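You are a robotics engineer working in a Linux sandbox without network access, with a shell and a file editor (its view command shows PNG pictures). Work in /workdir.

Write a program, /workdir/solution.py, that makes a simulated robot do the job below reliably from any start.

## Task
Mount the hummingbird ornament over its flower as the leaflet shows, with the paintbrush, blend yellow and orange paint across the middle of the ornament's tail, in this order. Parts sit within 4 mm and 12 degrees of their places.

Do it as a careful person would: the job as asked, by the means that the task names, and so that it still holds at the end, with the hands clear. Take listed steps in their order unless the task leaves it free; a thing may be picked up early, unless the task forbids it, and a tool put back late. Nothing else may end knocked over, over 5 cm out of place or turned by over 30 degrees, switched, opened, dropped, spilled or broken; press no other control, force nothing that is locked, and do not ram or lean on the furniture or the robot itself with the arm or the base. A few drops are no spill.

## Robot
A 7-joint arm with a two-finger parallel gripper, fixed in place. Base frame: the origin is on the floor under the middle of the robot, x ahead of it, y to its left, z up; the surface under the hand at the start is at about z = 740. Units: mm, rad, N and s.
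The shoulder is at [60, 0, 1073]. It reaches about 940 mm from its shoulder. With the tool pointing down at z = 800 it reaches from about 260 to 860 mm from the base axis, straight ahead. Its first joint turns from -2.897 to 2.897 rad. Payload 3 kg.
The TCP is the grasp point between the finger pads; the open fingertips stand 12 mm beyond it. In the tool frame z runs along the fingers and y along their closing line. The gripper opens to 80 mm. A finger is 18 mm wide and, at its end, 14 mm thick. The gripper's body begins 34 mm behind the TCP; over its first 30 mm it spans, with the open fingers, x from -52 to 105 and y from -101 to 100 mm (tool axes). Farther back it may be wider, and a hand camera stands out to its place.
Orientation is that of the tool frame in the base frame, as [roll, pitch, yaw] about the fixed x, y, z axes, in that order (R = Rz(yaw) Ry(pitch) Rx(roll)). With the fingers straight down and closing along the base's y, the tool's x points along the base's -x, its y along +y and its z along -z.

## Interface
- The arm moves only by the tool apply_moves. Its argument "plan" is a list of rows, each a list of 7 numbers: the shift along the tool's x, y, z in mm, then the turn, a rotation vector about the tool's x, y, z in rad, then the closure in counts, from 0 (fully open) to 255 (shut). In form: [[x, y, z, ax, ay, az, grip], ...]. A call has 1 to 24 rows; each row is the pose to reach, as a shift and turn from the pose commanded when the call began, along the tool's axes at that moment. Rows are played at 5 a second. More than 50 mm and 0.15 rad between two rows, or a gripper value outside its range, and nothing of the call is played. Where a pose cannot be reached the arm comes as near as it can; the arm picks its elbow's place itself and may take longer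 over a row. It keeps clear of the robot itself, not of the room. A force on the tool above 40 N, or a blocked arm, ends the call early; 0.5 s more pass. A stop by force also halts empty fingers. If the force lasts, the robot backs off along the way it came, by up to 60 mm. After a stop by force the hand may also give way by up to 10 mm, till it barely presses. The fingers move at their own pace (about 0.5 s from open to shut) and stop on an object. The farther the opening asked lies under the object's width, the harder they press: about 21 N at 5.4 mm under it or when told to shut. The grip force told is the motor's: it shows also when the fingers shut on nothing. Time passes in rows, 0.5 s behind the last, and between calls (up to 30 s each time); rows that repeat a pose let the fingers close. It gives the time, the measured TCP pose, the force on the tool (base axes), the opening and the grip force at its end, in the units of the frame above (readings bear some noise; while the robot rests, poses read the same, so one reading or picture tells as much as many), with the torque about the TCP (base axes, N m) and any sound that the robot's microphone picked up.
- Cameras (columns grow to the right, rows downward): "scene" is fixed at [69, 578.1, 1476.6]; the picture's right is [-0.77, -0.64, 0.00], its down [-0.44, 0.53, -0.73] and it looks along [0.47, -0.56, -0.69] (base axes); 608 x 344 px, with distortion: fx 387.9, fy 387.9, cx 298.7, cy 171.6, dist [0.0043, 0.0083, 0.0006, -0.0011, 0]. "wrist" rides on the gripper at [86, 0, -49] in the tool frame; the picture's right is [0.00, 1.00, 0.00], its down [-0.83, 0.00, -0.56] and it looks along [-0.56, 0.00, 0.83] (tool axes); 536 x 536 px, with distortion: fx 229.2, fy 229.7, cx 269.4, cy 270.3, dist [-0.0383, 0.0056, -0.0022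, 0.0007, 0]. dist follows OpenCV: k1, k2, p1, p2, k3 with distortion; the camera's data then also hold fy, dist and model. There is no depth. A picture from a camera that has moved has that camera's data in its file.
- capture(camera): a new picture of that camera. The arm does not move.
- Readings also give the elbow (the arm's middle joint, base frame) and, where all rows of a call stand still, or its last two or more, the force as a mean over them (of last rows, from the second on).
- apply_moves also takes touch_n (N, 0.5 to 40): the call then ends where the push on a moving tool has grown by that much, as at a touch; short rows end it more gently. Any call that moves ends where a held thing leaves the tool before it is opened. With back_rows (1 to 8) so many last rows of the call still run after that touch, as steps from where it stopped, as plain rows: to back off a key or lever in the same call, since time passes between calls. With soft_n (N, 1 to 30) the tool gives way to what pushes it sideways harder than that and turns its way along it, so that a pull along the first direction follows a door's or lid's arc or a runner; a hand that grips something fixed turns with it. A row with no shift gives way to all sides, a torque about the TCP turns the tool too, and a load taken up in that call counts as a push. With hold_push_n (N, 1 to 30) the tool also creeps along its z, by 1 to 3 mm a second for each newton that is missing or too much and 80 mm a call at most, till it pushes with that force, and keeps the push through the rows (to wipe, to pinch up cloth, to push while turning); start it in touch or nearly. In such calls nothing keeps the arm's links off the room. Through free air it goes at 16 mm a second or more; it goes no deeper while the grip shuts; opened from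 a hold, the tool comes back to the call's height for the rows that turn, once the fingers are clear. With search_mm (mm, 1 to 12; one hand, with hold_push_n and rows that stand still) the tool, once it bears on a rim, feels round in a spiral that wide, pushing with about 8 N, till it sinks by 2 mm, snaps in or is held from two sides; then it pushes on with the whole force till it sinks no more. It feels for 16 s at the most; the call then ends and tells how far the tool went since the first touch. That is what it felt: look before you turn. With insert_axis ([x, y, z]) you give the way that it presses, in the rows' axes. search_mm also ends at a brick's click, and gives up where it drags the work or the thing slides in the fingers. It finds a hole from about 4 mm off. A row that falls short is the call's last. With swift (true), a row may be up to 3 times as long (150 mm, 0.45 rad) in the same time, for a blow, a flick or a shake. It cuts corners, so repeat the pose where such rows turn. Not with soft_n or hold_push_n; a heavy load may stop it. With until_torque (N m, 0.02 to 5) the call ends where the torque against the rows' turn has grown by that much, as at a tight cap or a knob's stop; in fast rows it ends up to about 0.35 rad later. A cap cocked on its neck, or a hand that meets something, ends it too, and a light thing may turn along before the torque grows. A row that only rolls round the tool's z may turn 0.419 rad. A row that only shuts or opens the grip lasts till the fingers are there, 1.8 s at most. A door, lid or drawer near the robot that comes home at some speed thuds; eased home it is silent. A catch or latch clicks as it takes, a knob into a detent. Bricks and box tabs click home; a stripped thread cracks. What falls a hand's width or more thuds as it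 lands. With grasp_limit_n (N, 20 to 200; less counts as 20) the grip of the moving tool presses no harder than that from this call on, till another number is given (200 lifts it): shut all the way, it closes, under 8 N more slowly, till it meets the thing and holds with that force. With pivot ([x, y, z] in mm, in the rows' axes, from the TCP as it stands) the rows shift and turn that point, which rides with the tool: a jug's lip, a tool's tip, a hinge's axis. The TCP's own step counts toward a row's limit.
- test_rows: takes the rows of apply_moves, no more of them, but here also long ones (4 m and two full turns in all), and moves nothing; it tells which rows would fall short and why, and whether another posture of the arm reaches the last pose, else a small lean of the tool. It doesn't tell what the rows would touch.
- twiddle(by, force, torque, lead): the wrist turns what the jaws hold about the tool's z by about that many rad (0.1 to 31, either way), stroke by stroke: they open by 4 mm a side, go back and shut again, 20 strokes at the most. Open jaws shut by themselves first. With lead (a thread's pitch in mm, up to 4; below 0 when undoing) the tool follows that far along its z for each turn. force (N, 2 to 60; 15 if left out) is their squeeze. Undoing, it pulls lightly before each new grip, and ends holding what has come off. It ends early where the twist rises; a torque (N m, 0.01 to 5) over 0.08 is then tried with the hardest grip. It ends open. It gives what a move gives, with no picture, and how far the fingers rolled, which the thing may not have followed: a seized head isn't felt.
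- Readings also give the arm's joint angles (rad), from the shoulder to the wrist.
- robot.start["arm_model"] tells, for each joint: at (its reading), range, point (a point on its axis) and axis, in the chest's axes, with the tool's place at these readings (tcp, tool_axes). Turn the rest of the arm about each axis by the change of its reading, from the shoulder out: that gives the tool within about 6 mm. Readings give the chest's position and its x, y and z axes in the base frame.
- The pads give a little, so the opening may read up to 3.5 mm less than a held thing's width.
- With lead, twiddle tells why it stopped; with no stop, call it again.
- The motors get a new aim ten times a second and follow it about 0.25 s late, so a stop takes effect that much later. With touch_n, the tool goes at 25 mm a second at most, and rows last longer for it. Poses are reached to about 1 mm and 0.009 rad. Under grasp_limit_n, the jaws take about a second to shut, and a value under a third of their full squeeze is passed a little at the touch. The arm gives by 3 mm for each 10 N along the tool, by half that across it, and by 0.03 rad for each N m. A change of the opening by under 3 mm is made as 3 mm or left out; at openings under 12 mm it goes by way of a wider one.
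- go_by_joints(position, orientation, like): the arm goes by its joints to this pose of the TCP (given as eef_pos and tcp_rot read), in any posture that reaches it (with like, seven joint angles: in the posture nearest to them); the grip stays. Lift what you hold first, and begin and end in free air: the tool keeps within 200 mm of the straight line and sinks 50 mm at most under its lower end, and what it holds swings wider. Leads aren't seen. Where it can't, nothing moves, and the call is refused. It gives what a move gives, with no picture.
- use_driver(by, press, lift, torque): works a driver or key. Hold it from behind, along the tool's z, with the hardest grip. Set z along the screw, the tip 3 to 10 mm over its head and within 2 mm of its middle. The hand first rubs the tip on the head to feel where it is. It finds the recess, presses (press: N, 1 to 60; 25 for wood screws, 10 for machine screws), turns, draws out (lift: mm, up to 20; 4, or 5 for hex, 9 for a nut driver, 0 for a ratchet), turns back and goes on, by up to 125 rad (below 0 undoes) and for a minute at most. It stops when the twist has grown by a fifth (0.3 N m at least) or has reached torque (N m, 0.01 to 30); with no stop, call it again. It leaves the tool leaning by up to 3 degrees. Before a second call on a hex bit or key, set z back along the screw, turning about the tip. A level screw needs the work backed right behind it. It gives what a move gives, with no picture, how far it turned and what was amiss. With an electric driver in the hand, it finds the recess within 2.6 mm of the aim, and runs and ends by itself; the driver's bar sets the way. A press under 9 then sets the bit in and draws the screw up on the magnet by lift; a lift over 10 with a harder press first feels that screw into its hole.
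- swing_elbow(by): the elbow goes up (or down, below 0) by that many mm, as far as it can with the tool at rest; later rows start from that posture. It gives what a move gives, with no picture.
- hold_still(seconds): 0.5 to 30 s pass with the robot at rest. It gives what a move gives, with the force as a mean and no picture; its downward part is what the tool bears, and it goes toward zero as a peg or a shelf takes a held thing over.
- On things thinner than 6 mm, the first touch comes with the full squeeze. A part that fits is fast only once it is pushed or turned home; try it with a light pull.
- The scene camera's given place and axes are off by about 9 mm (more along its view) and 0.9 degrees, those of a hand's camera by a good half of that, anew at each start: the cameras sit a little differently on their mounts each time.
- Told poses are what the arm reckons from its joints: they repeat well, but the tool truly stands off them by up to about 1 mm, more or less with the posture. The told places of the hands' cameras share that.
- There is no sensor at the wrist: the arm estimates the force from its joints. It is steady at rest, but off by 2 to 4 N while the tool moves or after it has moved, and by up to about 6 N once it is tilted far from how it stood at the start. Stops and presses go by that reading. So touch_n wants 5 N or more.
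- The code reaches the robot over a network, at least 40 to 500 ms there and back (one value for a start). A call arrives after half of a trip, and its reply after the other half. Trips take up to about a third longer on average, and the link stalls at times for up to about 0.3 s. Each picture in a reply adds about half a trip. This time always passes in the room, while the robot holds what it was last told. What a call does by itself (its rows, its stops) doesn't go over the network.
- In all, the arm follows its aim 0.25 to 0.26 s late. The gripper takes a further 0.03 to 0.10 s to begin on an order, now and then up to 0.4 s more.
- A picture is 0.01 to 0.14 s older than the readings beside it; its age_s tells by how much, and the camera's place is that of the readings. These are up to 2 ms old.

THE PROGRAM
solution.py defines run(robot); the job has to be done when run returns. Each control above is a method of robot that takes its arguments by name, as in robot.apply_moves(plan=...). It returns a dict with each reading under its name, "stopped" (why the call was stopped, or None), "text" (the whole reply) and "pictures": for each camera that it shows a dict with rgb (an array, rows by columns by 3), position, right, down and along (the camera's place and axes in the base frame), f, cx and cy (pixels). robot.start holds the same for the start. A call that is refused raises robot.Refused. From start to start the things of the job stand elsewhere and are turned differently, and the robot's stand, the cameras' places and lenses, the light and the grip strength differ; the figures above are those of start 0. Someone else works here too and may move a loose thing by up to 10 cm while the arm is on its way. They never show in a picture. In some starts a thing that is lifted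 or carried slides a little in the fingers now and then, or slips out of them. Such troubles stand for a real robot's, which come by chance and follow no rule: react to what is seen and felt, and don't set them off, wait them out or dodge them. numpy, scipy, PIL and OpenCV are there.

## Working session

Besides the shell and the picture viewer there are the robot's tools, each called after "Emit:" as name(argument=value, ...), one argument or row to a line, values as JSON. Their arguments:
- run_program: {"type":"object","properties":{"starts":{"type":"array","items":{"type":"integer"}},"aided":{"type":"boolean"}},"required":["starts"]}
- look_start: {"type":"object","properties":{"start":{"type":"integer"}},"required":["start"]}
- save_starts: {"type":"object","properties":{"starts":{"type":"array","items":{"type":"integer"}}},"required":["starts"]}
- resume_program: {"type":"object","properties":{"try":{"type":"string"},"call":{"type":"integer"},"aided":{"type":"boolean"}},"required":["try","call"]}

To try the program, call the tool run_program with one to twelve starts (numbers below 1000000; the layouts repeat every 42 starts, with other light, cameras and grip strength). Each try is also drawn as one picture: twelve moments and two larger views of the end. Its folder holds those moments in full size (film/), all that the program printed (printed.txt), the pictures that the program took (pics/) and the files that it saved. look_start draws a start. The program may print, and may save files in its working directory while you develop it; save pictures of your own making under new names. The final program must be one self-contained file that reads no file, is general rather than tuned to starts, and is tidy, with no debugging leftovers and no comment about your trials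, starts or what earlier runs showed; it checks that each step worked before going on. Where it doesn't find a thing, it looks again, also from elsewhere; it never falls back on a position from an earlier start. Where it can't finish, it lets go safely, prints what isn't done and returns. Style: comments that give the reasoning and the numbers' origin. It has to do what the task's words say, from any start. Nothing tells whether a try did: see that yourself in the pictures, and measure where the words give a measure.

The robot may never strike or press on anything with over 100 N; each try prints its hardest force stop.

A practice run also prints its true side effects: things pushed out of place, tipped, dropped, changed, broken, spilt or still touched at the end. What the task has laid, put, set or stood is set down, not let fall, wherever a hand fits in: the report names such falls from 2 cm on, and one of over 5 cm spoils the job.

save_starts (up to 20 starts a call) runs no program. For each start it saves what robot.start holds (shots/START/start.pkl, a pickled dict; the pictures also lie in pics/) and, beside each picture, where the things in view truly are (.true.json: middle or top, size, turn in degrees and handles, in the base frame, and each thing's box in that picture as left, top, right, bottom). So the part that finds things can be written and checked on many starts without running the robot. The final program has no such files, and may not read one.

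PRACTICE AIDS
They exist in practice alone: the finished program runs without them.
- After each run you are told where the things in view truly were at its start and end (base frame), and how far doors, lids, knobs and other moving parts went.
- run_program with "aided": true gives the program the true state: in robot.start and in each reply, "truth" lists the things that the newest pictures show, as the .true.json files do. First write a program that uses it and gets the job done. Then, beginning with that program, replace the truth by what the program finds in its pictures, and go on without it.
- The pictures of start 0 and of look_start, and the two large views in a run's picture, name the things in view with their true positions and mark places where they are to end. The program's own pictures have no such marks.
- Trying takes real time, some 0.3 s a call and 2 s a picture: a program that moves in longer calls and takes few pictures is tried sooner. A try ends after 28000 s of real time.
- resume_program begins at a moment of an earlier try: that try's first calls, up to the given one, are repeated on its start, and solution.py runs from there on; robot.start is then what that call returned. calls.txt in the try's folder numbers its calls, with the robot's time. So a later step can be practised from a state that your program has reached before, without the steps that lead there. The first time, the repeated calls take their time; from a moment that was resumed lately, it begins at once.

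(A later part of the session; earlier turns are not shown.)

Emit:
run_program(
  starts=[30,17,6,10],
  aided=true,
)

```text
start 30: the program ran to its end; ended at 937 s after 408 calls; force stops 1, the hardest at 40 N; side effects: none; picture: runs/023_start30/film.png
truly, at the start (base frame, mm): slate plinth middle [642.0, 135.0, 750.0], turned -5.0 degrees; oak post middle [634.0, 304.0, 789.0], turned -101.0 degrees; flower stem middle [624.0, 255.0, 778.0], turned -101.0 degrees; clay leaf middle [469.0, 427.0, 746.0], turned -55.0 degrees; clay leaf middle [509.0, 182.0, 746.0], turned -23.0 degrees; clay flower middle [401.0, 275.0, 755.0], turned 86.0 degrees; hummingbird ornament middle [797.0, 398.0, 758.0], turned 14.0 degrees; paintbrush middle [661.0, 18.0, 748.0], turned 17.0 degrees; drying block middle [639.0, 329.0, 749.0], turned -101.0 degrees; paint dish middle [579.0, -54.0, 745.0], turned -24.0 degrees
truly, at the end (base frame, mm): slate plinth middle [642.0, 135.0, 750.0], turned -5.0 degrees; oak post middle [608.0, 143.0, 789.0], turned -95.0 degrees; clay leaf middle [672.0, 102.0, 778.0], turned -95.0 degrees; clay leaf middle [694.0, 122.0, 766.0], turned -4.0 degrees; clay flower middle [675.0, 120.0, 815.0], turned -5.0 degrees; hummingbird ornament middle [616.0, 144.0, 849.0], turned -6.0 degrees; paintbrush middle [596.0, 171.0, 821.0], turned -92.0 degrees; paint dish middle [573.0, -51.0, 745.0], turned -25.0 degrees; drying block middle [639.0, 328.0, 749.0], turned -101.0 degrees; leaflet middle [908.0, 61.0, 873.0], turned -94.0 degrees; brush rest middle [620.0, -180.0, 750.0], turned 0.0 degrees
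grip p126 q0.73 [0.3, 0.1] 1.5 truth d[2.0, -0.1, 0.6] yaw-29.0 tilt31 z[755.0, 856.0] 
    grip p127 q0.79 [-1.4, 0.2] 0.6 truth d[1.0, 0.3, 1.2] yaw-30.0 tilt31 z[756.0, 856.0] 
  hover #357 brush dir in face [0.1, -0.84, -0.53] strain 0.1
    grip p128 q0.58 [0.1, -0.1] 0.2 truth d[0.9, -0.4, 1.3] yaw-100.0 tilt31 z[865.0, 966.0] 
    tints p128 [5.2, 6.2, 4.2, 6.3, 4.2, 4.4, 3.2] coats [0.1, -0.1, 0.6, -0.6, 2.1, 0.7, 0.4]
    grip p129 q0.58 [-0.0, 0.8] 3.0 truth d[1.7, -0.4, 0.1] yaw-100.0 tilt29 z[867.0, 962.0] 
    tints p129 [5.7, 5.7, 4.6, 6.3, 3.6, 5.3, 3.6] coats [0.1, -0.1, 0.6, -0.6, 2.1, 0.7, 0.4]
  hover #372 brush dir in face [0.85, -0.01, -0.53] strain 0.0
    grip p130 q0.86 [-0.1, -0.5] -0.5 truth d[1.4, 0.3, 1.3] yaw-30.0 tilt32 z[755.0, 858.0] 
    grip p131 q0.81 [-0.4, -0.3] 1.2 truth d[1.7, 0.5, 1.2] yaw-30.0 tilt30 z[757.0, 855.0] 
  hover #378 brush dir in face [0.01, -0.74, -0.67] strain 0.1
    grip p132 q0.47 [-2.3, 1.1] 4.6 truth d[1.8, -0.7, 0.9] yaw-109.0 tilt34 z[870.0, 979.0] 
    tints p132 [2.3, 2.6, 2.4, 2.7, 2.3, 3.0, 1.8] coats [0.4, -0.9, 1.1, -0.5, 2.0, 0.8, 1.7]
    grip p133 q0.48 [-0.2, 0.0] 3.6 truth d[1.0, 0.2, 1.1] yaw-109.0 tilt36 z[867.0, 981.0] 
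    tints p133 [1.9, 2.3, 2.0, 2.2, 1.8, 2.3, 1.4] coats [0.4, -0.9, 1.1, -0.5, 2.0, 0.8, 1.7]
    sight bird p134 0.97 [-0.29, 0.04, -0.11] [0.3, -1.1, -0.5] truth d[1.7, -0.9, 0.7] yaw-5.0 tilt0 z[816.0, 882.0]
    sight flower p135 0.92 [0.23, -1.22, -0.63] [3.9, 1.7, 0.0] truth d[1.4, 1.4, -0.5] yaw-5.0 tilt4 z[798.0, 832.0]
    sight upper leaf p136 0.86 [0.44, -0.09, -0.13] [-1.8, 1.6, -0.6] truth d[0.8, 1.8, 0.6] yaw-95.0 tilt8 z[767.0, 788.0]
    sight lower leaf p137 0.95 [0.06, -0.3, -0.55] [0.4, -0.7, -0.2] truth d[0.1, 0.4, -0.0] yaw-4.0 tilt0 z[760.0, 773.0]
    sight bird p139 0.76 [-0.86, 0.37, 0.37] [-0.0, -0.4, -0.6] truth d[1.6, -0.5, 1.1] yaw-5.0 tilt0 z[816.0, 882.0]
Could not paint the tail yellow: the yellow paint does not cover the tail.
PAINT yellow # 398
Could not paint the tail yellow: the brush cannot get there.
PAINT yellow # 399
Could not paint the tail yellow: the brush cannot get there.
PAINT yellow # 400
Could not paint the tail yellow: the brush cannot get there.
    #402 24 {'touch_n': 6} -> z873.0 gap8.9 F[0.2, 0.9, 2.4] stopped in row 16: the force on the tool changed by as much as was ask
TAILPIC 140
Not done: paint the tail yellow; paint the tail orange; put the brush back; check the ornament
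pictures 142 real 1453 robot 936.6

start 17: the program ran to its end; ended at 359 s after 153 calls; force stops 0; side effects: none; picture: runs/023_start17/film.png
truly, at the start (base frame, mm): slate plinth middle [428.0, -47.0, 750.0], turned 148.0 degrees; oak post middle [626.0, 156.0, 789.0], turned -94.0 degrees; flower stem middle [622.0, 106.0, 778.0], turned -94.0 degrees; clay leaf middle [465.0, 106.0, 746.0], turned 23.0 degrees; clay leaf middle [602.0, 15.0, 746.0], turned -53.0 degrees; clay flower middle [844.0, 327.0, 755.0], turned -5.0 degrees; hummingbird ornament middle [619.0, 282.0, 773.0], turned -99.0 degrees; paintbrush middle [763.0, -316.0, 745.0], turned -128.0 degrees; drying block middle [628.0, 181.0, 749.0], turned -94.0 degrees
truly, at the end (base frame, mm): slate plinth middle [428.0, -47.0, 750.0], turned 148.0 degrees; oak post middle [455.0, -69.0, 789.0], turned -122.0 degrees; flower stem middle [406.0, -23.0, 778.0], turned -33.0 degrees; clay leaf middle [388.0, -12.0, 766.0], turned 147.0 degrees; clay leaf middle [417.0, -5.0, 778.0], turned 57.0 degrees; clay flower middle [844.0, 327.0, 755.0], turned -5.0 degrees; hummingbird ornament middle [619.0, 282.0, 773.0], turned -99.0 degrees; paintbrush middle [763.0, -316.0, 745.0], turned -128.0 degrees; paint dish middle [593.0, -220.0, 745.0], turned -4.0 degrees; drying block middle [628.0, 181.0, 749.0], turned -94.0 degrees
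 -0.2 truth d[0.2, 0.1, -0.8] yaw147.0 tilt0 z[857.0, 870.0] 
    sight stem p33 0.99 [0.13, -0.05, 0.0] [0.3, 0.8, -0.2] 
    grip p34 q0.94 [-0.0, 0.1] -0.3 truth d[-0.1, 0.2, -0.8] yaw148.0 tilt0 z[829.0, 843.0] 
    sight stem p34 0.95 [-0.01, -0.07, 0.0] [0.4, 0.5, -0.1] 
    grip p35 q0.94 [0.0, -0.0] -0.0 truth d[-0.1, 0.3, -0.3] yaw148.0 tilt1 z[824.0, 838.0] 
    sight stem p35 0.99 [-0.0, -0.08, 0.0] [0.4, 0.4, -0.1] 
    try #89 [0.0, 0.0] IN
    home at 3.2 F1.7
    sight lower leaf p36 0.93 [-0.07, 0.54, -1.22] [0.4, -0.7, -0.7] truth d[-0.1, -0.4, -0.5] yaw147.0 tilt0 z[760.0, 773.0]
found upper leaf p38 [601.0, 17.0, 746.0] tilt 0 truth d[-1.1, 1.8, 0.5] yaw-53.0 tilt0 z[740.0, 753.0]
  take upper leaf #98 at [4.7, 0.0, 16.2] z [-0.5, 0.0, -0.87] y [0.0, 1.0, 0.0]
    #104 1 {'grasp_limit_n': 25.0} -> z756.6 gap15.7 F[0.1, 0.6, 0.8] 
  insert upper leaf #105 [(np.float64(0.2), 0)]
    grip p41 q0.96 [-0.1, -0.1] -0.2 truth d[-1.2, -0.0, 0.1] yaw57.0 tilt0 z[857.0, 870.0] 
    sight stem p41 0.97 [0.13, -0.06, 0.0] [0.1, 0.7, 0.3] 
    grip p42 q0.97 [0.0, 0.1] -0.1 truth d[-1.1, -0.3, -0.4] yaw57.0 tilt0 z[828.0, 842.0] 
    sight stem p42 0.98 [-0.01, -0.07, 0.0] [0.1, 0.4, 0.4] 
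    grip p43 q0.97 [-0.0, -0.0] 0.0 truth d[-1.1, -0.8, -0.4] yaw57.0 tilt0 z[824.0, 837.0] 
    sight stem p43 0.98 [-0.07, -0.09, 0.0] [0.2, 0.3, 0.4] 
    try #112 [0.0, 0.0] IN
    home at -0.4 F2.9
    sight upper leaf p44 0.85 [-0.48, -0.04, -1.31] [-0.3, 2.6, 0.3] truth d[-1.7, -1.1, -0.7] yaw57.0 tilt6 z[769.0, 788.0]
found flower p46 [843.0, 327.0, 755.0] tilt 0 truth d[-0.7, 0.3, 0.4] yaw-5.0 tilt0 z[740.0, 770.0]
Could not mount the flower: the hand cannot get at the flower.
found flower p48 [843.0, 327.0, 755.0] tilt 0 truth d[-1.0, 0.4, 0.4] yaw-5.0 tilt0 z[740.0, 770.0]
Could not mount the flower: the hand cannot get at the flower.
found flower p50 [843.0, 327.0, 755.0] tilt 0 truth d[-1.0, 0.3, 0.4] yaw-5.0 tilt0 z[740.0, 770.0]
Could not mount the flower: the hand cannot get at the flower.
found flower p52 [843.0, 327.0, 755.0] tilt 0 truth d[-0.8, 0.3, 0.4] yaw-5.0 tilt0 z[740.0, 770.0]
Could not mount the flower: the hand cannot get at the flower.
found flower p54 [843.0, 327.0, 755.0] tilt 0 truth d[-0.9, 0.2, 0.4] yaw-5.0 tilt0 z[740.0, 770.0]
Could not mount the flower: the hand cannot get at the flower.
Not done: mount the flower; mount the bird; paint the tail yellow; paint the tail orange; check the ornament
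pictures 56 real 508 robot 358.7

start 6: the program ran to its end; ended at 1321 s after 559 calls; force stops 0; side effects: none; picture: runs/023_start6/film.png
truly, at the start (base frame, mm): slate plinth middle [643.0, 43.0, 750.0], turned 26.0 degrees; oak post middle [647.0, 287.0, 789.0], turned -88.0 degrees; flower stem middle [649.0, 237.0, 778.0], turned -88.0 degrees; clay leaf middle [508.0, 388.0, 746.0], turned -56.0 degrees; clay leaf middle [479.0, 162.0, 746.0], turned 171.0 degrees; clay flower middle [504.0, 248.0, 755.0], turned -73.0 degrees; hummingbird ornament middle [735.0, 351.0, 758.0], turned -101.0 degrees; paintbrush middle [493.0, -175.0, 753.0], turned 161.0 degrees
truly, at the end (base frame, mm): slate plinth middle [643.0, 43.0, 750.0], turned 26.0 degrees; oak post middle [610.0, 32.0, 789.0], turned -154.0 degrees; clay leaf middle [685.0, 29.0, 778.0], turned -64.0 degrees; clay leaf middle [694.0, 58.0, 766.0], turned 26.0 degrees; clay flower middle [676.0, 46.0, 815.0], turned -154.0 degrees; hummingbird ornament middle [616.0, 37.0, 849.0], turned 26.0 degrees; paintbrush middle [494.0, -175.0, 752.0], turned 145.0 degrees; paint dish middle [507.0, -156.0, 745.0], turned -9.0 degrees; leaflet middle [885.0, 23.0, 873.0], turned -87.0 degrees; drying block middle [646.0, 312.0, 749.0], turned -88.0 degrees; brush rest middle [620.0, -280.0, 750.0], turned 0.0 degrees
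, -1.6, -1.1, -3.4, -2.4, 0.5, 1.1]
  hover #491 brush dir in face [0.85, 0.0, -0.53] strain 0.0
    grip p158 q0.77 [-3.1, 0.9] 1.1 truth d[0.2, -0.5, 0.1] yaw-10.0 tilt149 z[757.0, 857.0] 
    grip p159 q0.73 [-0.4, -0.4] 1.2 truth d[0.4, -0.4, 0.5] yaw-10.0 tilt150 z[756.0, 854.0] 
  hover #497 brush dir in face [0.92, 0.05, -0.38] strain 0.5
    grip p160 q0.55 [-0.1, 0.3] 0.1 truth d[0.0, -1.0, 0.6] yaw29.0 tilt141 z[865.0, 985.0] 
    tints p160 [1.4, 1.5, 2.0, 1.9, 2.2, 1.8, 1.9] coats [-1.0, -1.4, -0.9, -3.4, -2.5, 0.5, 1.1]
    grip p161 q0.58 [-0.5, 0.1] 0.7 truth d[-0.7, -0.7, 0.8] yaw30.0 tilt142 z[866.0, 984.0] 
    tints p161 [1.4, 1.7, 2.1, 1.6, 2.1, 1.5, 2.2] coats [-1.0, -1.4, -0.9, -3.4, -2.5, 0.5, 1.1]
  hover #512 brush dir in face [0.85, 0.0, -0.53] strain 0.0
    grip p162 q0.72 [-0.5, -0.8] 1.5 truth d[0.9, -0.5, 0.0] yaw-10.0 tilt149 z[756.0, 856.0] 
    grip p163 q0.73 [-0.9, 0.3] 1.8 truth d[0.7, -0.6, -0.3] yaw-10.0 tilt150 z[756.0, 854.0] 
  hover #519 brush dir in face [-0.62, -0.19, -0.76] strain 0.4
    grip p164 q0.62 [-0.2, -0.1] 0.8 truth d[0.0, -0.8, -0.2] yaw-140.0 tilt148 z[863.0, 967.0] 
    tints p164 [3.3, 3.3, 2.4, 2.3, 1.9, 0.9, 0.8] coats [-1.1, -1.3, -0.7, -3.8, -2.2, 0.3, 1.2]
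    grip p165 q0.55 [-0.3, -1.2] 6.0 truth d[-0.7, -1.3, -0.4] yaw-140.0 tilt154 z[870.0, 958.0] 
    tints p165 [2.8, 2.8, 2.4, 2.4, 2.1, 2.6, 2.1] coats [-1.1, -1.3, -0.7, -3.8, -2.2, 0.3, 1.2]
    sight bird p166 0.77 [1.18, 0.33, 0.76] [-0.4, -1.3, -0.2] truth d[1.8, 0.2, 1.2] yaw26.0 tilt0 z[816.0, 882.0]
    sight flower p167 0.81 [-0.26, -1.73, 0.99] [2.7, -0.5, -0.6] truth d[0.2, -0.7, 0.8] yaw-154.0 tilt3 z[799.0, 831.0]
    sight upper leaf p168 0.82 [0.0, 0.35, 1.97] [-2.7, 5.8, -0.9] truth d[-0.4, 0.7, 0.9] yaw-64.0 tilt8 z[767.0, 788.0]
    sight lower leaf p169 1.04 [0.12, -0.11, 1.31] [-0.1, 0.3, -0.1] truth d[-0.7, -1.1, 1.2] yaw26.0 tilt0 z[760.0, 773.0]
    sight bird p171 0.83 [0.32, 0.08, 0.59] [-0.4, -0.4, 0.9] truth d[1.5, -0.1, 0.9] yaw26.0 tilt0 z[816.0, 882.0]
Could not paint the tail yellow: the yellow paint does not cover the tail.
  PUT DOWN brush #544 [493.92, -175.11, 758.99] [2.1, -0.1, 146.1]
    grip p172 q0.88 [-0.1, 0.2] 0.0 truth d[0.3, -0.1, 0.6] yaw146.0 tilt168 z[779.0, 795.0] 
found brush p174 [495.0, -176.0, 752.0] tilt 0 truth d[0.8, -1.0, 0.0] yaw145.0 tilt179 z[747.0, 758.0]
TAILPIC 175
Not done: paint the tail yellow; paint the tail orange; check the ornament
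pictures 177 real 2100 robot 1321.2

start 10: the program ran to its end; ended at 1028 s after 491 calls; force stops 0; side effects: none; picture: runs/023_start10/film.png
truly, at the start (base frame, mm): slate plinth middle [566.0, 85.0, 750.0], turned -10.0 degrees; oak post middle [647.0, 312.0, 789.0], turned -90.0 degrees; flower stem middle [647.0, 262.0, 778.0], turned -90.0 degrees; clay leaf middle [345.0, 418.0, 746.0], turned 86.0 degrees; clay leaf middle [497.0, 264.0, 746.0], turned 53.0 degrees; clay flower middle [623.0, 188.0, 755.0], turned -23.0 degrees; hummingbird ornament middle [545.0, 410.0, 758.0], turned 175.0 degrees; paintbrush middle [542.0, -71.0, 753.0], turned 48.0 degrees; paint dish middle [519.0, -115.0, 745.0], turned 19.0 degrees; brush rest middle [570.0, -230.0, 750.0], turned 0.0 degrees; leaflet middle [844.0, 83.0, 873.0], turned -99.0 degrees
truly, at the end (base frame, mm): slate plinth middle [566.0, 85.0, 750.0], turned -10.0 degrees; oak post middle [533.0, 96.0, 789.0], turned -101.0 degrees; clay leaf middle [593.0, 50.0, 778.0], turned -100.0 degrees; clay leaf middle [616.0, 68.0, 766.0], turned -10.0 degrees; clay flower middle [598.0, 70.0, 815.0], turned -10.0 degrees; hummingbird ornament middle [540.0, 96.0, 849.0], turned -11.0 degrees; paintbrush middle [548.0, -76.0, 754.0], turned 48.0 degrees; paint dish middle [500.0, -111.0, 745.0], turned 15.0 degrees; leaflet middle [844.0, 83.0, 873.0], turned -99.0 degrees; drying block middle [647.0, 337.0, 749.0], turned -90.0 degrees; brush rest middle [570.0, -230.0, 750.0], turned 0.0 degrees
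rush does not take up the yellow paint.
PAINT yellow # 420
  hover #421 brush dir in face [0.89, 0.15, -0.42] strain 0.8
  PUT DOWN brush #423 [400.0, 375.0, 745.0] [0.0, 0.0, 0.0]
    grip p151 q0.65 [0.1, 0.3] -0.1 truth d[3.5, -0.8, 1.1] yaw0.0 tilt90 z[767.0, 780.0] 
    #428 18 {'touch_n': 5.5} -> z760.1 gap8.2 F[-0.2, -1.0, 0.8] stopped in row 18: the force on the tool changed by as much as was ask
Could not paint the tail yellow: the brush is not as it should be in the fingers.
PAINT yellow # 431
    sight bird p152 0.91 [0.03, -0.28, -1.02] [0.2, -2.1, -1.9] truth d[0.7, -0.8, 0.2] yaw-11.0 tilt0 z[816.0, 883.0]
    sight flower p153 0.93 [0.21, -0.44, -0.54] [1.7, 2.1, -0.4] truth d[0.5, -0.1, -0.1] yaw-10.0 tilt3 z[799.0, 831.0]
    sight upper leaf p154 0.87 [-0.18, 0.04, -2.08] [-0.3, 0.8, -0.1] truth d[0.3, 1.4, -0.8] yaw-100.0 tilt5 z[769.0, 787.0]
    sight lower leaf p155 0.96 [-0.33, -0.08, -0.27] [0.0, -0.7, -0.1] truth d[-0.4, -0.7, 0.5] yaw-10.0 tilt0 z[760.0, 773.0]
    sight bird p157 0.82 [-0.43, 0.33, -0.76] [0.2, -1.1, -0.4] truth d[1.0, -0.1, 0.3] yaw-11.0 tilt0 z[816.0, 883.0]
found dish p159 [509.0, -115.0, 744.0] tilt 0 truth d[1.0, 1.3, -0.5] yaw16.0 tilt0 z[740.0, 749.0]
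found brush p161 [397.0, 375.0, 745.0] tilt 2 truth d[0.8, -0.6, -0.4] yaw0.0 tilt90 z[737.0, 752.0]
  take brush #452 at [18.2, 0.0, 10.3] z [0.34, 0.0, -0.94] y [0.0, -1.0, 0.0]
    #458 1 {'grasp_limit_n': 25.0} -> z755.8 gap8.8 F[-1.5, -1.3, 0.6] 
  hover #461 brush dir in face [0.75, -0.16, -0.64] strain 0.2
    grip p164 q0.85 [-0.0, 0.2] 0.3 truth d[-0.3, 0.0, -0.9] yaw0.0 tilt90 z[755.0, 879.0] 
    grip p165 q0.84 [-0.3, -1.0] 6.0 truth d[0.5, -0.5, -1.2] yaw-1.0 tilt90 z[760.0, 873.0] 
    grip p166 q0.79 [-0.3, -1.2] 7.5 truth d[1.5, 0.1, -1.3] yaw0.0 tilt90 z[761.0, 872.0] 
    grip p167 q0.62 [-2.3, -0.6] 5.2 truth d[-0.2, -0.2, 0.2] yaw0.0 tilt90 z[761.0, 871.0] 
Could not paint the tail yellow: the brush does not take up the yellow paint.
  PUT DOWN brush #474 [548.78, -75.62, 751.24] [2.9, -6.6, 47.4]
    grip p168 q0.47 [2.5, -1.3] 0.9 truth d[2.1, 0.7, 0.9] yaw48.0 tilt90 z[769.0, 795.0] 
    #480 18 {'touch_n': 5.5} -> z763.9 gap8.8 F[-0.1, 1.5, 0.7] stopped in row 14: the force on the tool changed by as much as was ask
found brush p170 [549.0, -74.0, 751.0] tilt 5 truth d[1.3, 1.5, -3.1] yaw48.0 tilt91 z[738.0, 770.0]
TAILPIC 171
Not done: paint the tail yellow; paint the tail orange; check the ornament
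pictures 173 real 1628 robot 1027.7
```

```bash
cd /workdir; for s in 30 6 10; do echo "=== $s"; grep -v "^    sight\|^    grip\|grasp_limit" runs/023_start$s/printed.txt | cut -c1-150 | awk '/PAINT/{p=1} !p || /Could|DROP|#.*stopped/' | head -70; done
```

```text
=== 30
  overview p 0
DEV will drop ['brush', 'stem', 'bird']
bearings 13 cam [-0.55, -6.59, -1.77] [-0.1, -0.3, 0.5] missing []
found post p15 [635.0, 304.0, 789.0] tilt 0 truth d[1.0, 0.0, 0.2] yaw-101.0 tilt0 z[744.0, 834.0]
  take post #32 at [0.0, 0.0, 68.0] z [0.0, 0.17, -0.98] y [-1.0, 0.0, 0.0]
  insert post #40 [(0.0, 0)]
    try #48 [0.0, 0.0] rim 0.1
    try #52 [0.0, 0.0] IN
    home at 0.8 F1.7
found stem p25 [625.0, 256.0, 778.0] tilt 0 truth d[1.3, 0.5, -0.0] yaw-101.0 tilt0 z[744.0, 812.0]
  take stem #61 at [0.0, 0.0, 46.0] z [0.17, 0.0, -0.98] y [0.0, -1.0, 0.0]
  insert stem #68 [(0.0, 0)]
    try #75 [0.0, 0.0] IN
    home at -0.4 F2.7
found lower leaf p33 [509.0, 183.0, 746.0] tilt 0 truth d[0.1, 0.9, 0.5] yaw-23.0 tilt0 z[740.0, 753.0]
  take lower leaf #83 at [1.3, 0.0, 15.4] z [-0.17, 0.0, -0.98] y [0.0, 1.0, 0.0]
    WATCH moved lower leaf 76
Could not mount the lower leaf: the lower leaf is not where it was.
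found lower leaf p36 [520.0, 258.0, 746.0] tilt 0 truth d[0.2, 1.2, 0.5] yaw-22.0 tilt0 z[740.0, 753.0]
  take lower leaf #91 at [1.3, 0.0, 15.4] z [-0.17, 0.0, -0.98] y [0.0, -1.0, 0.0]
  insert lower leaf #98 [(np.float64(0.5), 9)]
    try #106 [0.0, 0.0] rim -0.1
    try #111 [0.0, 0.0] rim 0.0
    try #113 [-0.8, 0.1] IN
    home at 9.0 F2.1
found upper leaf p47 [470.0, 429.0, 746.0] tilt 0 truth d[0.8, 1.7, 0.5] yaw-55.0 tilt0 z[740.0, 753.0]
  take upper leaf #122 at [0.0, 0.0, 17.0] z [0.0, -0.0, -1.0] y [1.0, 0.0, 0.0]
  insert upper leaf #130 [(np.float64(0.0), 0)]
    try #137 [0.0, 0.0] IN
    home at 0.1 F1.5
found flower p55 [402.0, 275.0, 755.0] tilt 0 truth d[1.3, -0.2, 0.4] yaw86.0 tilt0 z[740.0, 770.0]
  take flower #146 at [0.0, 0.0, 27.0] z [-0.13, -0.32, -0.94] y [0.92, -0.38, 0.0]
  insert flower #153 [(0.1, 0), (0.1, 0)]
    try #163 [0.0, 0.0] rim 3.1
    try #172 [0.0, 0.0] rim 3.2
    try #181 [0.0, 0.0] rim 0.3
    try #184 [-0.7, 0.4] rim -2.6
    try #187 [0.7, -0.4] rim -2.3
    try #190 [-0.4, -0.7] rim -2.4
    try #193 [0.4, 0.7] rim -1.9
    try #203 [0.0, 0.0] IN
    home at 1.2 F2.3
found bird p81 [799.0, 399.0, 758.0] tilt 51 truth d[1.9, 1.2, 0.1] yaw14.0 tilt51 z[685.0, 830.0]
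  take bird #211 at [-1.8, -28.2, 53.0] z [0.64, 0.58, -0.51] y [0.0, 0.66, 0.75]
  insert bird #218 [(1.8, 0)]
DEV DROP bird #219 from [664.0, 167.0, 921.0]
Could not mount the bird: the arm was stopped on its way.
found bird p85 [482.0, 236.0, 762.0] tilt 61 truth d[0.5, 1.0, -0.1] yaw150.0 tilt61 z[696.0, 827.0]
  take bird #226 at [3.7, 25.7, 46.0] z [0.0, -0.84, -0.55] y [0.01, 0.55, -0.84]
  insert bird #233 [(0.5, 0)]
    try #241 [0.0, 0.0] IN
    home at -0.8 F7.0
DEV DROP brush #303 from [527.0, 164.0, 918.0]
Could not paint the tail yellow: the brush met something.
Could not paint the tail yellow: the yellow paint does not cover the tail.
Could not paint the tail yellow: the brush cannot get there.
Could not paint the tail yellow: the brush cannot get there.
Could not paint the tail yellow: the brush cannot get there.
    #402 24 {'touch_n': 6} -> z873.0 gap8.9 F[0.2, 0.9, 2.4] stopped in row 16: the force on the tool changed by as much as was ask
=== 6
  overview p 0
DEV will drop ['brush', 'stem', 'bird']
bearings 14 cam [-2.43, 3.05, -17.48] [0.3, 0.3, -0.4] missing []
found post p15 [648.0, 287.0, 789.0] tilt 0 truth d[0.8, -0.1, 0.0] yaw-88.0 tilt0 z[744.0, 834.0]
  take post #33 at [0.0, 0.0, 68.0] z [0.0, -0.17, -0.98] y [1.0, 0.0, 0.0]
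  insert post #40 [(0.0, 0)]
    try #47 [0.0, 0.0] IN
    home at 0.7 F-2.7
found stem p23 [650.0, 237.0, 778.0] tilt 0 truth d[0.9, 0.5, 0.0] yaw-88.0 tilt0 z[744.0, 812.0]
  take stem #55 at [0.0, 0.0, 46.0] z [0.17, 0.0, -0.98] y [0.0, -1.0, 0.0]
  insert stem #62 [(0.0, 0)]
    try #69 [0.0, 0.0] IN
    home at 0.3 F-0.6
found lower leaf p31 [481.0, 162.0, 746.0] tilt 0 truth d[1.5, 0.5, 0.5] yaw171.0 tilt0 z[740.0, 753.0]
  take lower leaf #77 at [-1.3, 0.0, 15.4] z [0.17, 0.0, -0.98] y [0.0, 1.0, 0.0]
  insert lower leaf #84 [(np.float64(1.4), 12)]
    try #92 [0.0, 0.0] IN
    home at 12.1 F-0.7
found upper leaf p39 [509.0, 388.0, 746.0] tilt 0 truth d[1.1, -0.1, 0.5] yaw-56.0 tilt0 z[740.0, 753.0]
  take upper leaf #100 at [0.0, 1.6, 18.4] z [0.0, -0.17, -0.98] y [-1.0, 0.0, 0.0]
    #104 13 {'touch_n': 8} -> z757.8 gap27.7 F[1.2, -0.9, -1.4] stopped in row 13: the force on the tool changed by as much as was ask
  insert upper leaf #107 [(0.0, 0)]
    try #114 [0.0, 0.0] IN
    home at 0.0 F0.7
found flower p47 [505.0, 247.0, 755.0] tilt 0 truth d[0.9, -0.8, 0.4] yaw-73.0 tilt0 z[740.0, 770.0]
  take flower #122 at [0.0, 0.0, 27.0] z [0.16, 0.07, -0.98] y [0.38, -0.92, 0.0]
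  insert flower #129 [(0.0, 0), (0.0, 0)]
    try #140 [0.0, 0.0] rim -3.8
    try #150 [0.0, 0.0] IN
    home at -0.1 F-0.2
found bird p61 [735.0, 350.0, 758.0] tilt 51 truth d[0.0, -0.9, 0.2] yaw-101.0 tilt51 z[685.0, 830.0]
  take bird #158 at [4.0, -23.0, 48.5] z [0.0, 0.75, -0.66] y [0.0, 0.66, 0.75]
  insert bird #166 [(0.4, 0)]
DEV DROP bird #167 from [693.0, 100.0, 876.0]
Could not mount the bird: the arm was stopped on its way.
found bird p66 [695.0, 113.0, 774.0] tilt 63 truth d[1.2, 0.0, 1.0] yaw-10.0 tilt69 z[713.0, 832.0]
  take bird #176 at [4.0, -23.0, 48.5] z [0.0, 0.75, -0.66] y [0.0, 0.66, 0.75]
  insert bird #183 [(0.4, 0)]
    try #190 [0.0, 0.0] IN
    home at -0.1 F-1.9
DEV DROP brush #234 from [541.0, 4.0, 943.0]
Could not paint the tail yellow: the brush met something.
Could not paint the tail yellow: the yellow paint does not cover the tail.
    #366 22 {'touch_n': 10} -> z804.5 gap0.0 F[1.2, -1.3, -2.4] stopped in row 14: the held thing left the tool; the commanded pose is
Could not paint the tail yellow: the brush met something.
Could not paint the tail yellow: the yellow paint does not cover the tail.
Could not paint the tail yellow: the yellow paint does not cover the tail.
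=== 10
  overview p 0
DEV will drop ['brush', 'stem', 'bird']
bearings 13 cam [2.27, -0.94, -5.04] [-0.8, 0.3, 0.1] missing []
found post p14 [647.0, 313.0, 789.0] tilt 0 truth d[-0.1, 0.8, 0.0] yaw-90.0 tilt0 z[744.0, 834.0]
  take post #30 at [0.0, 0.0, 68.0] z [0.0, -0.17, -0.98] y [1.0, 0.0, 0.0]
  insert post #37 [(0.0, 0)]
    try #45 [0.0, 0.0] rim -1.6
    try #50 [0.0, 0.0] rim -1.5
    try #53 [-0.8, 0.1] rim -1.9
    try #56 [0.8, -0.1] rim -1.7
    try #59 [-0.2, -0.8] rim -1.9
    try #62 [0.1, 0.8] rim -1.9
    try #67 [-0.9, -0.6] rim -2.0
    try #70 [-0.6, 0.9] rim -2.4
    try #73 [0.6, -0.9] rim -1.7
    try #76 [0.9, 0.6] rim -1.9
    try #78 [-1.6, 0.3] IN
    home at -1.2 F0.0
found stem p34 [647.0, 263.0, 778.0] tilt 0 truth d[-0.5, 0.6, 0.0] yaw-90.0 tilt0 z[744.0, 812.0]
  take stem #87 at [0.0, 0.0, 46.0] z [0.0, -0.17, -0.98] y [1.0, 0.0, 0.0]
  insert stem #94 [(0.0, 0)]
    try #103 [0.0, 0.0] rim -0.9
    try #108 [0.0, 0.0] rim -1.8
    try #111 [-0.8, 0.1] rim -1.5
    try #114 [0.8, -0.1] rim -0.7
    try #117 [-0.1, -0.8] rim -1.0
    try #120 [0.1, 0.8] rim -1.4
DEV DROP stem #122 from [595.0, 73.0, 803.0]
    try #133 [-0.9, -0.6] rim -2.7
    try #136 [-0.6, 0.9] rim -1.8
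    try #139 [0.6, -0.9] rim -5.2
    try #141 [0.9, 0.6] IN
Could not mount the stem: the stem does not go down into its seat.
  insert stem #145 [(0.2, 0)]
    try #152 [0.0, 0.0] IN
    home at 0.2 F-1.8
found lower leaf p59 [496.0, 263.0, 746.0] tilt 0 truth d[-0.9, -0.9, 0.5] yaw53.0 tilt0 z[740.0, 753.0]
  take lower leaf #160 at [0.0, -5.5, 18.5] z [0.0, 0.5, -0.87] y [1.0, 0.0, 0.0]
  insert lower leaf #168 [(0.3, 3)]
    try #175 [0.0, 0.0] IN
    home at 3.7 F-1.1
found upper leaf p67 [345.0, 417.0, 746.0] tilt 0 truth d[-0.3, -0.8, 0.5] yaw86.0 tilt0 z[740.0, 753.0]
  take upper leaf #185 at [0.0, 0.0, 17.0] z [0.0, -0.0, -1.0] y [1.0, 0.0, 0.0]
    WATCH moved upper leaf 54
Could not mount the upper leaf: the upper leaf is not where it was.
found upper leaf p70 [305.0, 455.0, 746.0] tilt 0 truth d[-0.6, -0.9, 0.5] yaw88.0 tilt0 z[740.0, 753.0]
  take upper leaf #193 at [0.0, 0.0, 17.0] z [0.0, -0.0, -1.0] y [1.0, 0.0, 0.0]
  insert upper leaf #201 [(0.2, 0)]
    try #209 [0.0, 0.0] IN
    home at -0.1 F-0.7
found flower p78 [624.0, 188.0, 755.0] tilt 0 truth d[0.5, 0.2, 0.4] yaw-23.0 tilt0 z[740.0, 770.0]
  take flower #218 at [0.0, 0.0, 27.0] z [0.16, 0.07, -0.98] y [0.38, -0.92, 0.0]
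  insert flower #225 [(0.0, 0), (0.0, 0)]
    try #233 [0.0, 0.0] rim -2.9
    try #239 [0.0, 0.0] IN
    home at 0.2 F-0.3
found bird p89 [545.0, 411.0, 757.0] tilt 51 truth d[-0.5, 0.9, -0.9] yaw175.0 tilt51 z[685.0, 830.0]
  take bird #247 at [4.0, -23.0, 48.5] z [0.34, 0.71, -0.62] y [0.0, 0.66, 0.75]
  insert bird #254 [(0.6, 0)]
DEV DROP bird #255 from [543.0, 178.0, 865.0]
Could not mount the bird: the arm was stopped on its way.
found bird p93 [549.0, 226.0, 756.0] tilt 51 truth d[0.3, 2.0, -1.7] yaw94.0 tilt51 z[685.0, 830.0]
  take bird #262 at [4.0, -23.0, 48.5] z [0.17, 0.74, -0.65] y [0.0, 0.66, 0.75]
  insert bird #269 [(0.5, 0)]
    try #278 [0.0, 0.0] rim -0.8
    try #284 [0.0, 0.0] IN
    home at -0.8 F0.8
DEV DROP brush #318 from [484.0, -80.0, 807.0]
Could not paint the tail yellow: the arm was stopped on its way.
Could not paint the tail yellow: the bird was not where it had been.
```

```bash
cd /workdir && awk '/PAINT/{p=1} p' runs/023_start30/printed.txt | grep -v "^    sight" | cut -c1-140 | head -50
```

```text
PAINT yellow # 245
found dish p98 [581.0, -54.0, 744.0] tilt 0 truth d[1.8, 0.5, -0.5] yaw-24.0 tilt0 z[740.0, 749.0]
found brush p100 [662.0, 19.0, 748.0] tilt 4 truth d[1.1, 0.7, 0.1] yaw17.0 tilt5 z[736.0, 760.0]
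  take brush #262 at [-14.0, -2.1, 9.8] z [0.0, 0.21, -0.98] y [0.0, 0.98, 0.21]
    #268 1 {'grasp_limit_n': 25.0} -> z759.6 gap8.1 F[-0.3, 0.2, 1.0] 
  PUT DOWN brush #269 [400.0, 375.0, 748.0] [0.0, 0.0, 30.0]
    grip p103 q0.88 [-0.1, 0.1] -1.0 truth d[0.8, 0.8, 0.1] yaw30.0 tilt5 z[772.0, 784.0] 
found brush p105 [401.0, 375.0, 745.0] tilt 2 truth d[1.5, 0.6, -0.2] yaw30.0 tilt2 z[737.0, 752.0]
  take brush #279 at [-2.0, 0.0, 9.0] z [0.0, 0.0, -1.0] y [0.0, -1.0, 0.0]
    #286 1 {'grasp_limit_n': 25.0} -> z753.8 gap8.4 F[0.3, -0.1, 1.6] 
  hover #289 brush dir in face [0.85, 0.01, -0.53] strain 0.0
    grip p108 q0.93 [-0.0, -0.3] -0.1 truth d[1.5, 0.2, 0.6] yaw-30.0 tilt32 z[755.0, 858.0] 
    grip p109 q0.92 [-0.4, 0.2] 2.3 truth d[1.2, -0.2, 0.7] yaw-30.0 tilt30 z[757.0, 855.0] 
  hover #295 brush dir in face [0.86, -0.05, -0.51] strain 0.0
    grip p110 q0.90 [-0.0, -0.1] -0.2 truth d[1.0, -0.0, 0.9] yaw-9.0 tilt48 z[864.0, 1004.0] 
    tints p110 [1.0, 1.0, 1.2, 1.1, 1.1, 1.1, 1.1] coats [0.0, 0.0, 0.0, 0.0, 0.0, 0.0, 0.0]
DEV DROP brush #303 from [527.0, 164.0, 918.0]
Could not paint the tail yellow: the brush met something.
PAINT yellow # 307
found dish p117 [580.0, -53.0, 744.0] tilt 0 truth d[2.1, 0.6, -0.5] yaw-25.0 tilt0 z[740.0, 749.0]
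found brush p119 [504.0, 174.0, 755.0] tilt 7 truth d[2.0, 0.4, 0.5] yaw3.0 tilt8 z[737.0, 771.0]
  take brush #324 at [10.0, 0.6, 2.9] z [0.0, -0.21, -0.98] y [0.0, -0.98, 0.21]
    #330 1 {'grasp_limit_n': 25.0} -> z758.9 gap8.6 F[1.1, -0.7, 1.1] 
  hover #332 brush dir in face [0.85, -0.01, -0.53] strain 0.0
    grip p122 q0.85 [0.3, -0.3] 0.7 truth d[0.8, -0.1, 0.7] yaw-30.0 tilt33 z[755.0, 857.0] 
    grip p123 q0.81 [-0.1, -0.1] 2.3 truth d[1.5, -0.3, 0.5] yaw-30.0 tilt30 z[757.0, 854.0] 
  hover #338 brush dir in face [0.92, 0.08, -0.38] strain 0.0
    grip p124 q0.86 [-0.2, -0.2] -0.5 truth d[1.3, 0.1, 1.1] yaw0.0 tilt40 z[865.0, 988.0] 
    tints p124 [5.7, 4.6, 2.4, 5.2, 1.3, 2.3, 1.1] coats [0.0, 0.0, 0.0, 0.0, 0.0, 0.0, 0.0]
    grip p125 q0.81 [-0.3, -0.2] 1.0 truth d[1.0, -0.1, 1.7] yaw1.0 tilt38 z[868.0, 985.0] 
    tints p125 [5.5, 4.5, 3.2, 5.0, 3.9, 3.1, 2.5] coats [0.0, 0.0, 0.0, 0.0, 0.0, 0.0, 0.0]
  hover #351 brush dir in face [0.85, -0.01, -0.53] strain 0.0
    grip p126 q0.73 [0.3, 0.1] 1.5 truth d[2.0, -0.1, 0.6] yaw-29.0 tilt31 z[755.0, 856.0] 
    grip p127 q0.79 [-1.4, 0.2] 0.6 truth d[1.0, 0.3, 1.2] yaw-30.0 tilt31 z[756.0, 856.0] 
  hover #357 brush dir in face [0.1, -0.84, -0.53] strain 0.1
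    grip p128 q0.58 [0.1, -0.1] 0.2 truth d[0.9, -0.4, 1.3] yaw-100.0 tilt31 z[865.0, 966.0] 
    tints p128 [5.2, 6.2, 4.2, 6.3, 4.2, 4.4, 3.2] coats [0.1, -0.1, 0.6, -0.6, 2.1, 0.7, 0.4]
    grip p129 q0.58 [-0.0, 0.8] 3.0 truth d[1.7, -0.4, 0.1] yaw-100.0 tilt29 z[867.0, 962.0] 
    tints p129 [5.7, 5.7, 4.6, 6.3, 3.6, 5.3, 3.6] coats [0.1, -0.1, 0.6, -0.6, 2.1, 0.7, 0.4]
  hover #372 brush dir in face [0.85, -0.01, -0.53] strain 0.0
    grip p130 q0.86 [-0.1, -0.5] -0.5 truth d[1.4, 0.3, 1.3] yaw-30.0 tilt32 z[755.0, 858.0] 
    grip p131 q0.81 [-0.4, -0.3] 1.2 truth d[1.7, 0.5, 1.2] yaw-30.0 tilt30 z[757.0, 855.0] 
  hover #378 brush dir in face [0.01, -0.74, -0.67] strain 0.1
    grip p132 q0.47 [-2.3, 1.1] 4.6 truth d[1.8, -0.7, 0.9] yaw-109.0 tilt34 z[870.0, 979.0] 
    tints p132 [2.3, 2.6, 2.4, 2.7, 2.3, 3.0, 1.8] coats [0.4, -0.9, 1.1, -0.5, 2.0, 0.8, 1.7]
    grip p133 q0.48 [-0.2, 0.0] 3.6 truth d[1.0, 0.2, 1.1] yaw-109.0 tilt36 z[867.0, 981.0] 
    tints p133 [1.9, 2.3, 2.0, 2.2, 1.8, 2.3, 1.4] coats [0.4, -0.9, 1.1, -0.5, 2.0, 0.8, 1.7]
Could not paint the tail yellow: the yellow paint does not cover the tail.
PAINT yellow # 398
Could not paint the tail yellow: the brush cannot get there.
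```

```bash
cd /workdir && awk '/PAINT/{p=1} p' runs/023_start10/printed.txt | grep -v "^    sight" | cut -c1-130 | head -62; echo ======; awk '/PAINT/{p=1} p' runs/023_start6/printed.txt | grep -v "^    sight" | cut -c1-130 | head -42
```

```text
PAINT yellow # 288
    PLINTH True [0.67, 1.54, 0.0] [0.0, 0.0, 0.1]
found dish p111 [520.0, -114.0, 744.0] tilt 0 truth d[1.2, 0.8, -0.5] yaw19.0 tilt0 z[740.0, 749.0]
found brush p113 [543.0, -70.0, 751.0] tilt 7 truth d[1.0, 0.9, -1.7] yaw48.0 tilt6 z[738.0, 768.0]
  take brush #309 at [-15.9, 0.0, 10.8] z [0.17, 0.0, -0.98] y [0.0, -1.0, 0.0]
    #316 1 {'grasp_limit_n': 25.0} -> z759.7 gap7.8 F[0.8, -1.2, -1.1] 
DEV DROP brush #318 from [484.0, -80.0, 807.0]
Could not paint the tail yellow: the arm was stopped on its way.
PAINT yellow # 321
found dish p123 [521.0, -114.0, 744.0] tilt 0 truth d[1.6, -0.2, -0.5] yaw19.0 tilt0 z[740.0, 749.0]
found brush p125 [471.0, -84.0, 754.0] tilt 6 truth d[2.6, -1.3, 0.1] yaw157.0 tilt90 z[738.0, 770.0]
  take brush #339 at [-5.4, 0.0, 9.4] z [0.34, 0.0, -0.94] y [0.0, -1.0, 0.0]
    #345 1 {'grasp_limit_n': 25.0} -> z764.8 gap8.2 F[-0.2, -0.2, -1.1] 
  hover #348 brush dir in face [0.72, -0.27, -0.64] strain 0.2
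    grip p128 q0.84 [3.9, 1.9] 0.7 truth d[-0.1, 0.1, -0.4] yaw0.0 tilt90 z[750.0, 875.0] 
    grip p129 q0.75 [0.3, 0.7] 9.9 truth d[2.7, -0.0, -0.9] yaw0.0 tilt90 z[758.0, 876.0] 
  hover #354 brush dir in face [0.79, -0.01, -0.62] strain 0.0
    grip p130 q0.86 [-0.3, -1.4] -5.5 truth d[1.1, -0.4, -0.3] yaw-10.0 tilt90 z[862.0, 1027.0] 
    tints p130 [1.1, 1.0, 1.4, 1.1, 1.0, 1.2, 0.7] coats [0.0, 0.0, 0.0, 0.0, 0.0, 0.0, 0.0]
    grip p131 q0.89 [-0.6, -0.2] 1.5 truth d[1.6, -0.6, 0.8] yaw-10.0 tilt90 z[868.0, 1019.0] 
    tints p131 [3.4, 3.5, 2.7, 3.5, 4.9, 2.5, 2.8] coats [0.0, 0.0, 0.0, 0.0, 0.0, 0.0, 0.0]
  hover #366 brush dir in face [0.79, -0.3, -0.53] strain 0.2
    grip p132 q0.81 [1.0, 1.1] 0.6 truth d[0.3, -0.0, -0.1] yaw0.0 tilt90 z[753.0, 858.0] 
    grip p133 q0.70 [1.4, -1.8] 5.7 truth d[3.8, -0.7, 1.9] yaw0.0 tilt90 z[758.0, 854.0] 
  hover #372 brush dir in face [0.79, -0.01, -0.62] strain 0.0
    grip p134 q0.86 [-1.7, 1.2] -2.2 truth d[1.3, -0.8, -0.1] yaw-10.0 tilt90 z[864.0, 1022.0] 
    tints p134 [4.3, 2.6, 3.6, 3.4, 5.3, 2.7, 2.9] coats [2.3, 2.3, 1.0, 2.1, 3.0, 1.2, 0.5]
    grip p135 q0.89 [-1.0, 0.9] 4.0 truth d[1.2, -0.0, 0.4] yaw-10.0 tilt90 z[868.0, 1016.0] 
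    tints p135 [3.6, 2.2, 2.8, 2.7, 5.7, 3.3, 4.4] coats [2.3, 2.3, 1.0, 2.1, 3.0, 1.2, 0.5]
  hover #380 brush dir in face [0.83, -0.16, -0.53] strain 0.5
    grip p136 q0.73 [-0.1, 0.2] 0.2 truth d[1.1, 0.2, 1.0] yaw10.0 tilt90 z[754.0, 859.0] 
    grip p137 q0.77 [-0.8, 1.3] 4.9 truth d[1.2, 0.6, 0.3] yaw10.0 tilt90 z[759.0, 853.0] 
  hover #386 brush dir in face [0.79, -0.01, -0.62] strain 0.0
    grip p138 q0.80 [0.3, 0.4] -1.0 truth d[-0.2, 0.4, 0.1] yaw-10.0 tilt90 z[864.0, 1020.0] 
    tints p138 [3.4, 2.9, 5.3, 2.6, 4.1, 2.9, 3.3] coats [1.1, 1.4, 0.7, 1.4, 3.7, 1.0, 2.9]
    grip p139 q0.84 [1.8, -1.0] 1.7 truth d[0.9, 0.3, 0.7] yaw-11.0 tilt90 z[866.0, 1018.0] 
Could not paint the tail yellow: the bird was not where it had been.
PAINT yellow # 405
  hover #407 brush dir in face [0.83, -0.16, -0.53] strain 0.4
    grip p146 q0.65 [4.0, 0.2] 6.5 truth d[5.7, 0.9, -0.6] yaw10.0 tilt90 z[754.0, 858.0] 
    grip p147 q0.63 [-1.5, -0.4] 4.2 truth d[5.4, 0.6, 0.1] yaw10.0 tilt90 z[759.0, 857.0] 
    grip p148 q0.57 [-1.5, 3.7] 7.0 truth d[3.4, 0.2, -1.3] yaw10.0 tilt90 z[760.0, 853.0] 
    grip p149 q0.63 [-0.1, -1.0] 5.2 truth d[5.0, 0.7, -1.2] yaw10.0 tilt90 z[763.0, 855.0] 
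Could not paint the tail yellow: the brush does not take up the yellow paint.
PAINT yellow # 420
  hover #421 brush dir in face [0.89, 0.15, -0.42] strain 0.8
  PUT DOWN brush #423 [400.0, 375.0, 745.0] [0.0, 0.0, 0.0]
    grip p151 q0.65 [0.1, 0.3] -0.1 truth d[3.5, -0.8, 1.1] yaw0.0 tilt90 z[767.0, 780.0] 
    #428 18 {'touch_n': 5.5} -> z760.1 gap8.2 F[-0.2, -1.0, 0.8] stopped in row 18: the force on the tool changed by as much as wa
Could not paint the tail yellow: the brush is not as it should be in the fingers.
PAINT yellow # 431
found dish p159 [509.0, -115.0, 744.0] tilt 0 truth d[1.0, 1.3, -0.5] yaw16.0 tilt0 z[740.0, 749.0]
found brush p161 [397.0, 375.0, 745.0] tilt 2 truth d[0.8, -0.6, -0.4] yaw0.0 tilt90 z[737.0, 752.0]
  take brush #452 at [18.2, 0.0, 10.3] z [0.34, 0.0, -0.94] y [0.0, -1.0, 0.0]
    #458 1 {'grasp_limit_n': 25.0} -> z755.8 gap8.8 F[-1.5, -1.3, 0.6] 
  hover #461 brush dir in face [0.75, -0.16, -0.64] strain 0.2
    grip p164 q0.85 [-0.0, 0.2] 0.3 truth d[-0.3, 0.0, -0.9] yaw0.0 tilt90 z[755.0, 879.0] 
    grip p165 q0.84 [-0.3, -1.0] 6.0 truth d[0.5, -0.5, -1.2] yaw-1.0 tilt90 z[760.0, 873.0] 
    grip p166 q0.79 [-0.3, -1.2] 7.5 truth d[1.5, 0.1, -1.3] yaw0.0 tilt90 z[761.0, 872.0] 
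    grip p167 q0.62 [-2.3, -0.6] 5.2 truth d[-0.2, -0.2, 0.2] yaw0.0 tilt90 z[761.0, 871.0] 
Could not paint the tail yellow: the brush does not take up the yellow paint.
  PUT DOWN brush #474 [548.78, -75.62, 751.24] [2.9, -6.6, 47.4]
======
PAINT yellow # 194
found dish p79 [536.0, -159.0, 744.0] tilt 0 truth d[2.2, 1.2, -0.5] yaw-5.0 tilt0 z[740.0, 749.0]
found brush p81 [494.0, -175.0, 753.0] tilt 2 truth d[0.8, -0.1, -0.0] yaw161.0 tilt2 z[746.0, 761.0]
  take brush #208 at [-15.6, 0.0, 8.9] z [0.17, 0.0, -0.98] y [0.0, -1.0, 0.0]
    #214 1 {'grasp_limit_n': 25.0} -> z761.2 gap7.8 F[1.1, -0.7, -1.8] 
  hover #217 brush dir in face [0.85, -0.03, -0.53] strain 0.0
    grip p84 q0.91 [-0.5, -0.1] 0.8 truth d[0.1, -1.3, -0.6] yaw-10.0 tilt32 z[755.0, 859.0] 
    grip p85 q0.90 [-0.2, -0.5] 2.2 truth d[0.1, -1.1, -0.4] yaw-10.0 tilt30 z[757.0, 856.0] 
  hover #223 brush dir in face [0.78, -0.06, -0.62] strain 0.2
    grip p86 q0.84 [2.0, 0.0] -0.0 truth d[1.0, -1.4, 0.4] yaw20.0 tilt56 z[862.0, 1017.0] 
    tints p86 [1.1, 1.1, 1.3, 1.3, 1.1, 1.2, 0.9] coats [0.0, 0.0, 0.0, 0.0, 0.0, 0.0, 0.0]
DEV DROP brush #234 from [541.0, 4.0, 943.0]
Could not paint the tail yellow: the brush met something.
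PAINT yellow # 238
found dish p95 [534.0, -160.0, 744.0] tilt 0 truth d[1.7, -0.4, -0.5] yaw-5.0 tilt0 z[740.0, 749.0]
found brush p97 [514.0, 10.0, 745.0] tilt 1 truth d[1.2, -0.4, 0.2] yaw53.0 tilt178 z[737.0, 752.0]
  take brush #258 at [-5.8, 0.0, 10.3] z [0.34, 0.0, -0.94] y [0.0, -1.0, 0.0]
    #265 1 {'grasp_limit_n': 25.0} -> z756.0 gap8.2 F[0.2, 0.7, -0.5] 
  hover #268 brush dir in face [0.85, -0.02, -0.53] strain 0.1
    grip p100 q0.92 [0.6, 0.5] 0.8 truth d[0.7, -1.1, 0.9] yaw-10.0 tilt148 z[754.0, 857.0] 
    grip p101 q0.93 [-0.3, 0.0] 2.2 truth d[0.9, -0.8, 0.9] yaw-10.0 tilt150 z[758.0, 855.0] 
  hover #274 brush dir in face [0.79, -0.08, -0.61] strain 0.2
    grip p102 q0.91 [-0.2, 0.3] 0.3 truth d[1.2, -0.7, 0.4] yaw20.0 tilt124 z[865.0, 1019.0] 
    tints p102 [5.4, 5.4, 5.4, 5.3, 4.0, 3.6, 1.2] coats [0.0, 0.0, 0.0, 0.0, 0.0, 0.0, 0.0]
    grip p103 q0.89 [0.6, 0.2] 1.4 truth d[1.4, -1.2, 0.3] yaw21.0 tilt126 z[866.0, 1018.0] 
    tints p103 [4.1, 4.6, 5.5, 4.1, 3.9, 4.3, 2.6] coats [0.0, 0.0, 0.0, 0.0, 0.0, 0.0, 0.0]
  hover #287 brush dir in face [0.85, -0.02, -0.53] strain 0.0
    grip p104 q0.93 [-0.1, 0.3] 0.1 truth d[0.9, -0.8, 0.3] yaw-10.0 tilt148 z[754.0, 858.0] 
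    grip p105 q0.94 [-0.4, -0.0] 2.1 truth d[0.8, -1.4, 1.1] yaw-10.0 tilt150 z[757.0, 854.0] 
  hover #293 brush dir in face [0.79, -0.08, -0.61] strain 0.2
    grip p106 q0.87 [-0.1, 0.1] 0.3 truth d[0.9, -1.1, 0.5] yaw20.0 tilt124 z[865.0, 1019.0] 
    tints p106 [4.7, 3.9, 5.4, 4.6, 3.6, 5.2, 2.5] coats [-1.1, -0.7, 0.3, -1.0, -0.8, 0.3, 0.7]
    grip p107 q0.86 [-0.3, -0.3] 2.1 truth d[1.2, -0.4, 1.1] yaw19.0 tilt126 z[867.0, 1018.0] 
    tints p107 [3.7, 3.5, 4.5, 3.9, 3.1, 4.2, 3.3] coats [-1.1, -0.7, 0.3, -1.0, -0.8, 0.3, 0.7]
  hover #310 brush dir in face [0.85, -0.02, -0.53] strain 0.0
    grip p108 q0.91 [-0.1, 0.6] 0.3 truth d[0.6, -0.9, 0.1] yaw-10.0 tilt148 z[753.0, 857.0] 
    grip p109 q0.91 [-0.2, -0.1] 1.6 truth d[0.3, -1.2, 1.2] yaw-10.0 tilt150 z[756.0, 855.0] 
  hover #316 brush dir in face [0.79, -0.08, -0.61] strain 0.2
    grip p110 q0.86 [-0.0, -0.3] 0.1 truth d[1.2, -0.7, 1.3] yaw20.0 tilt124 z[865.0, 1019.0] 
    tints p110 [4.3, 4.3, 5.4, 3.3, 3.0, 4.2, 2.4] coats [-2.0, -1.0, -0.7, -1.7, -1.7, -0.4, 1.0]
    grip p111 q0.86 [-0.2, -0.2] 1.7 truth d[1.4, -0.1, 0.6] yaw20.0 tilt126 z[867.0, 1018.0] 
    tints p111 [5.5, 5.2, 4.8, 3.8, 3.7, 4.3, 2.9] coats [-2.0, -1.0, -0.7, -1.7, -1.7, -0.4, 1.0]
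```

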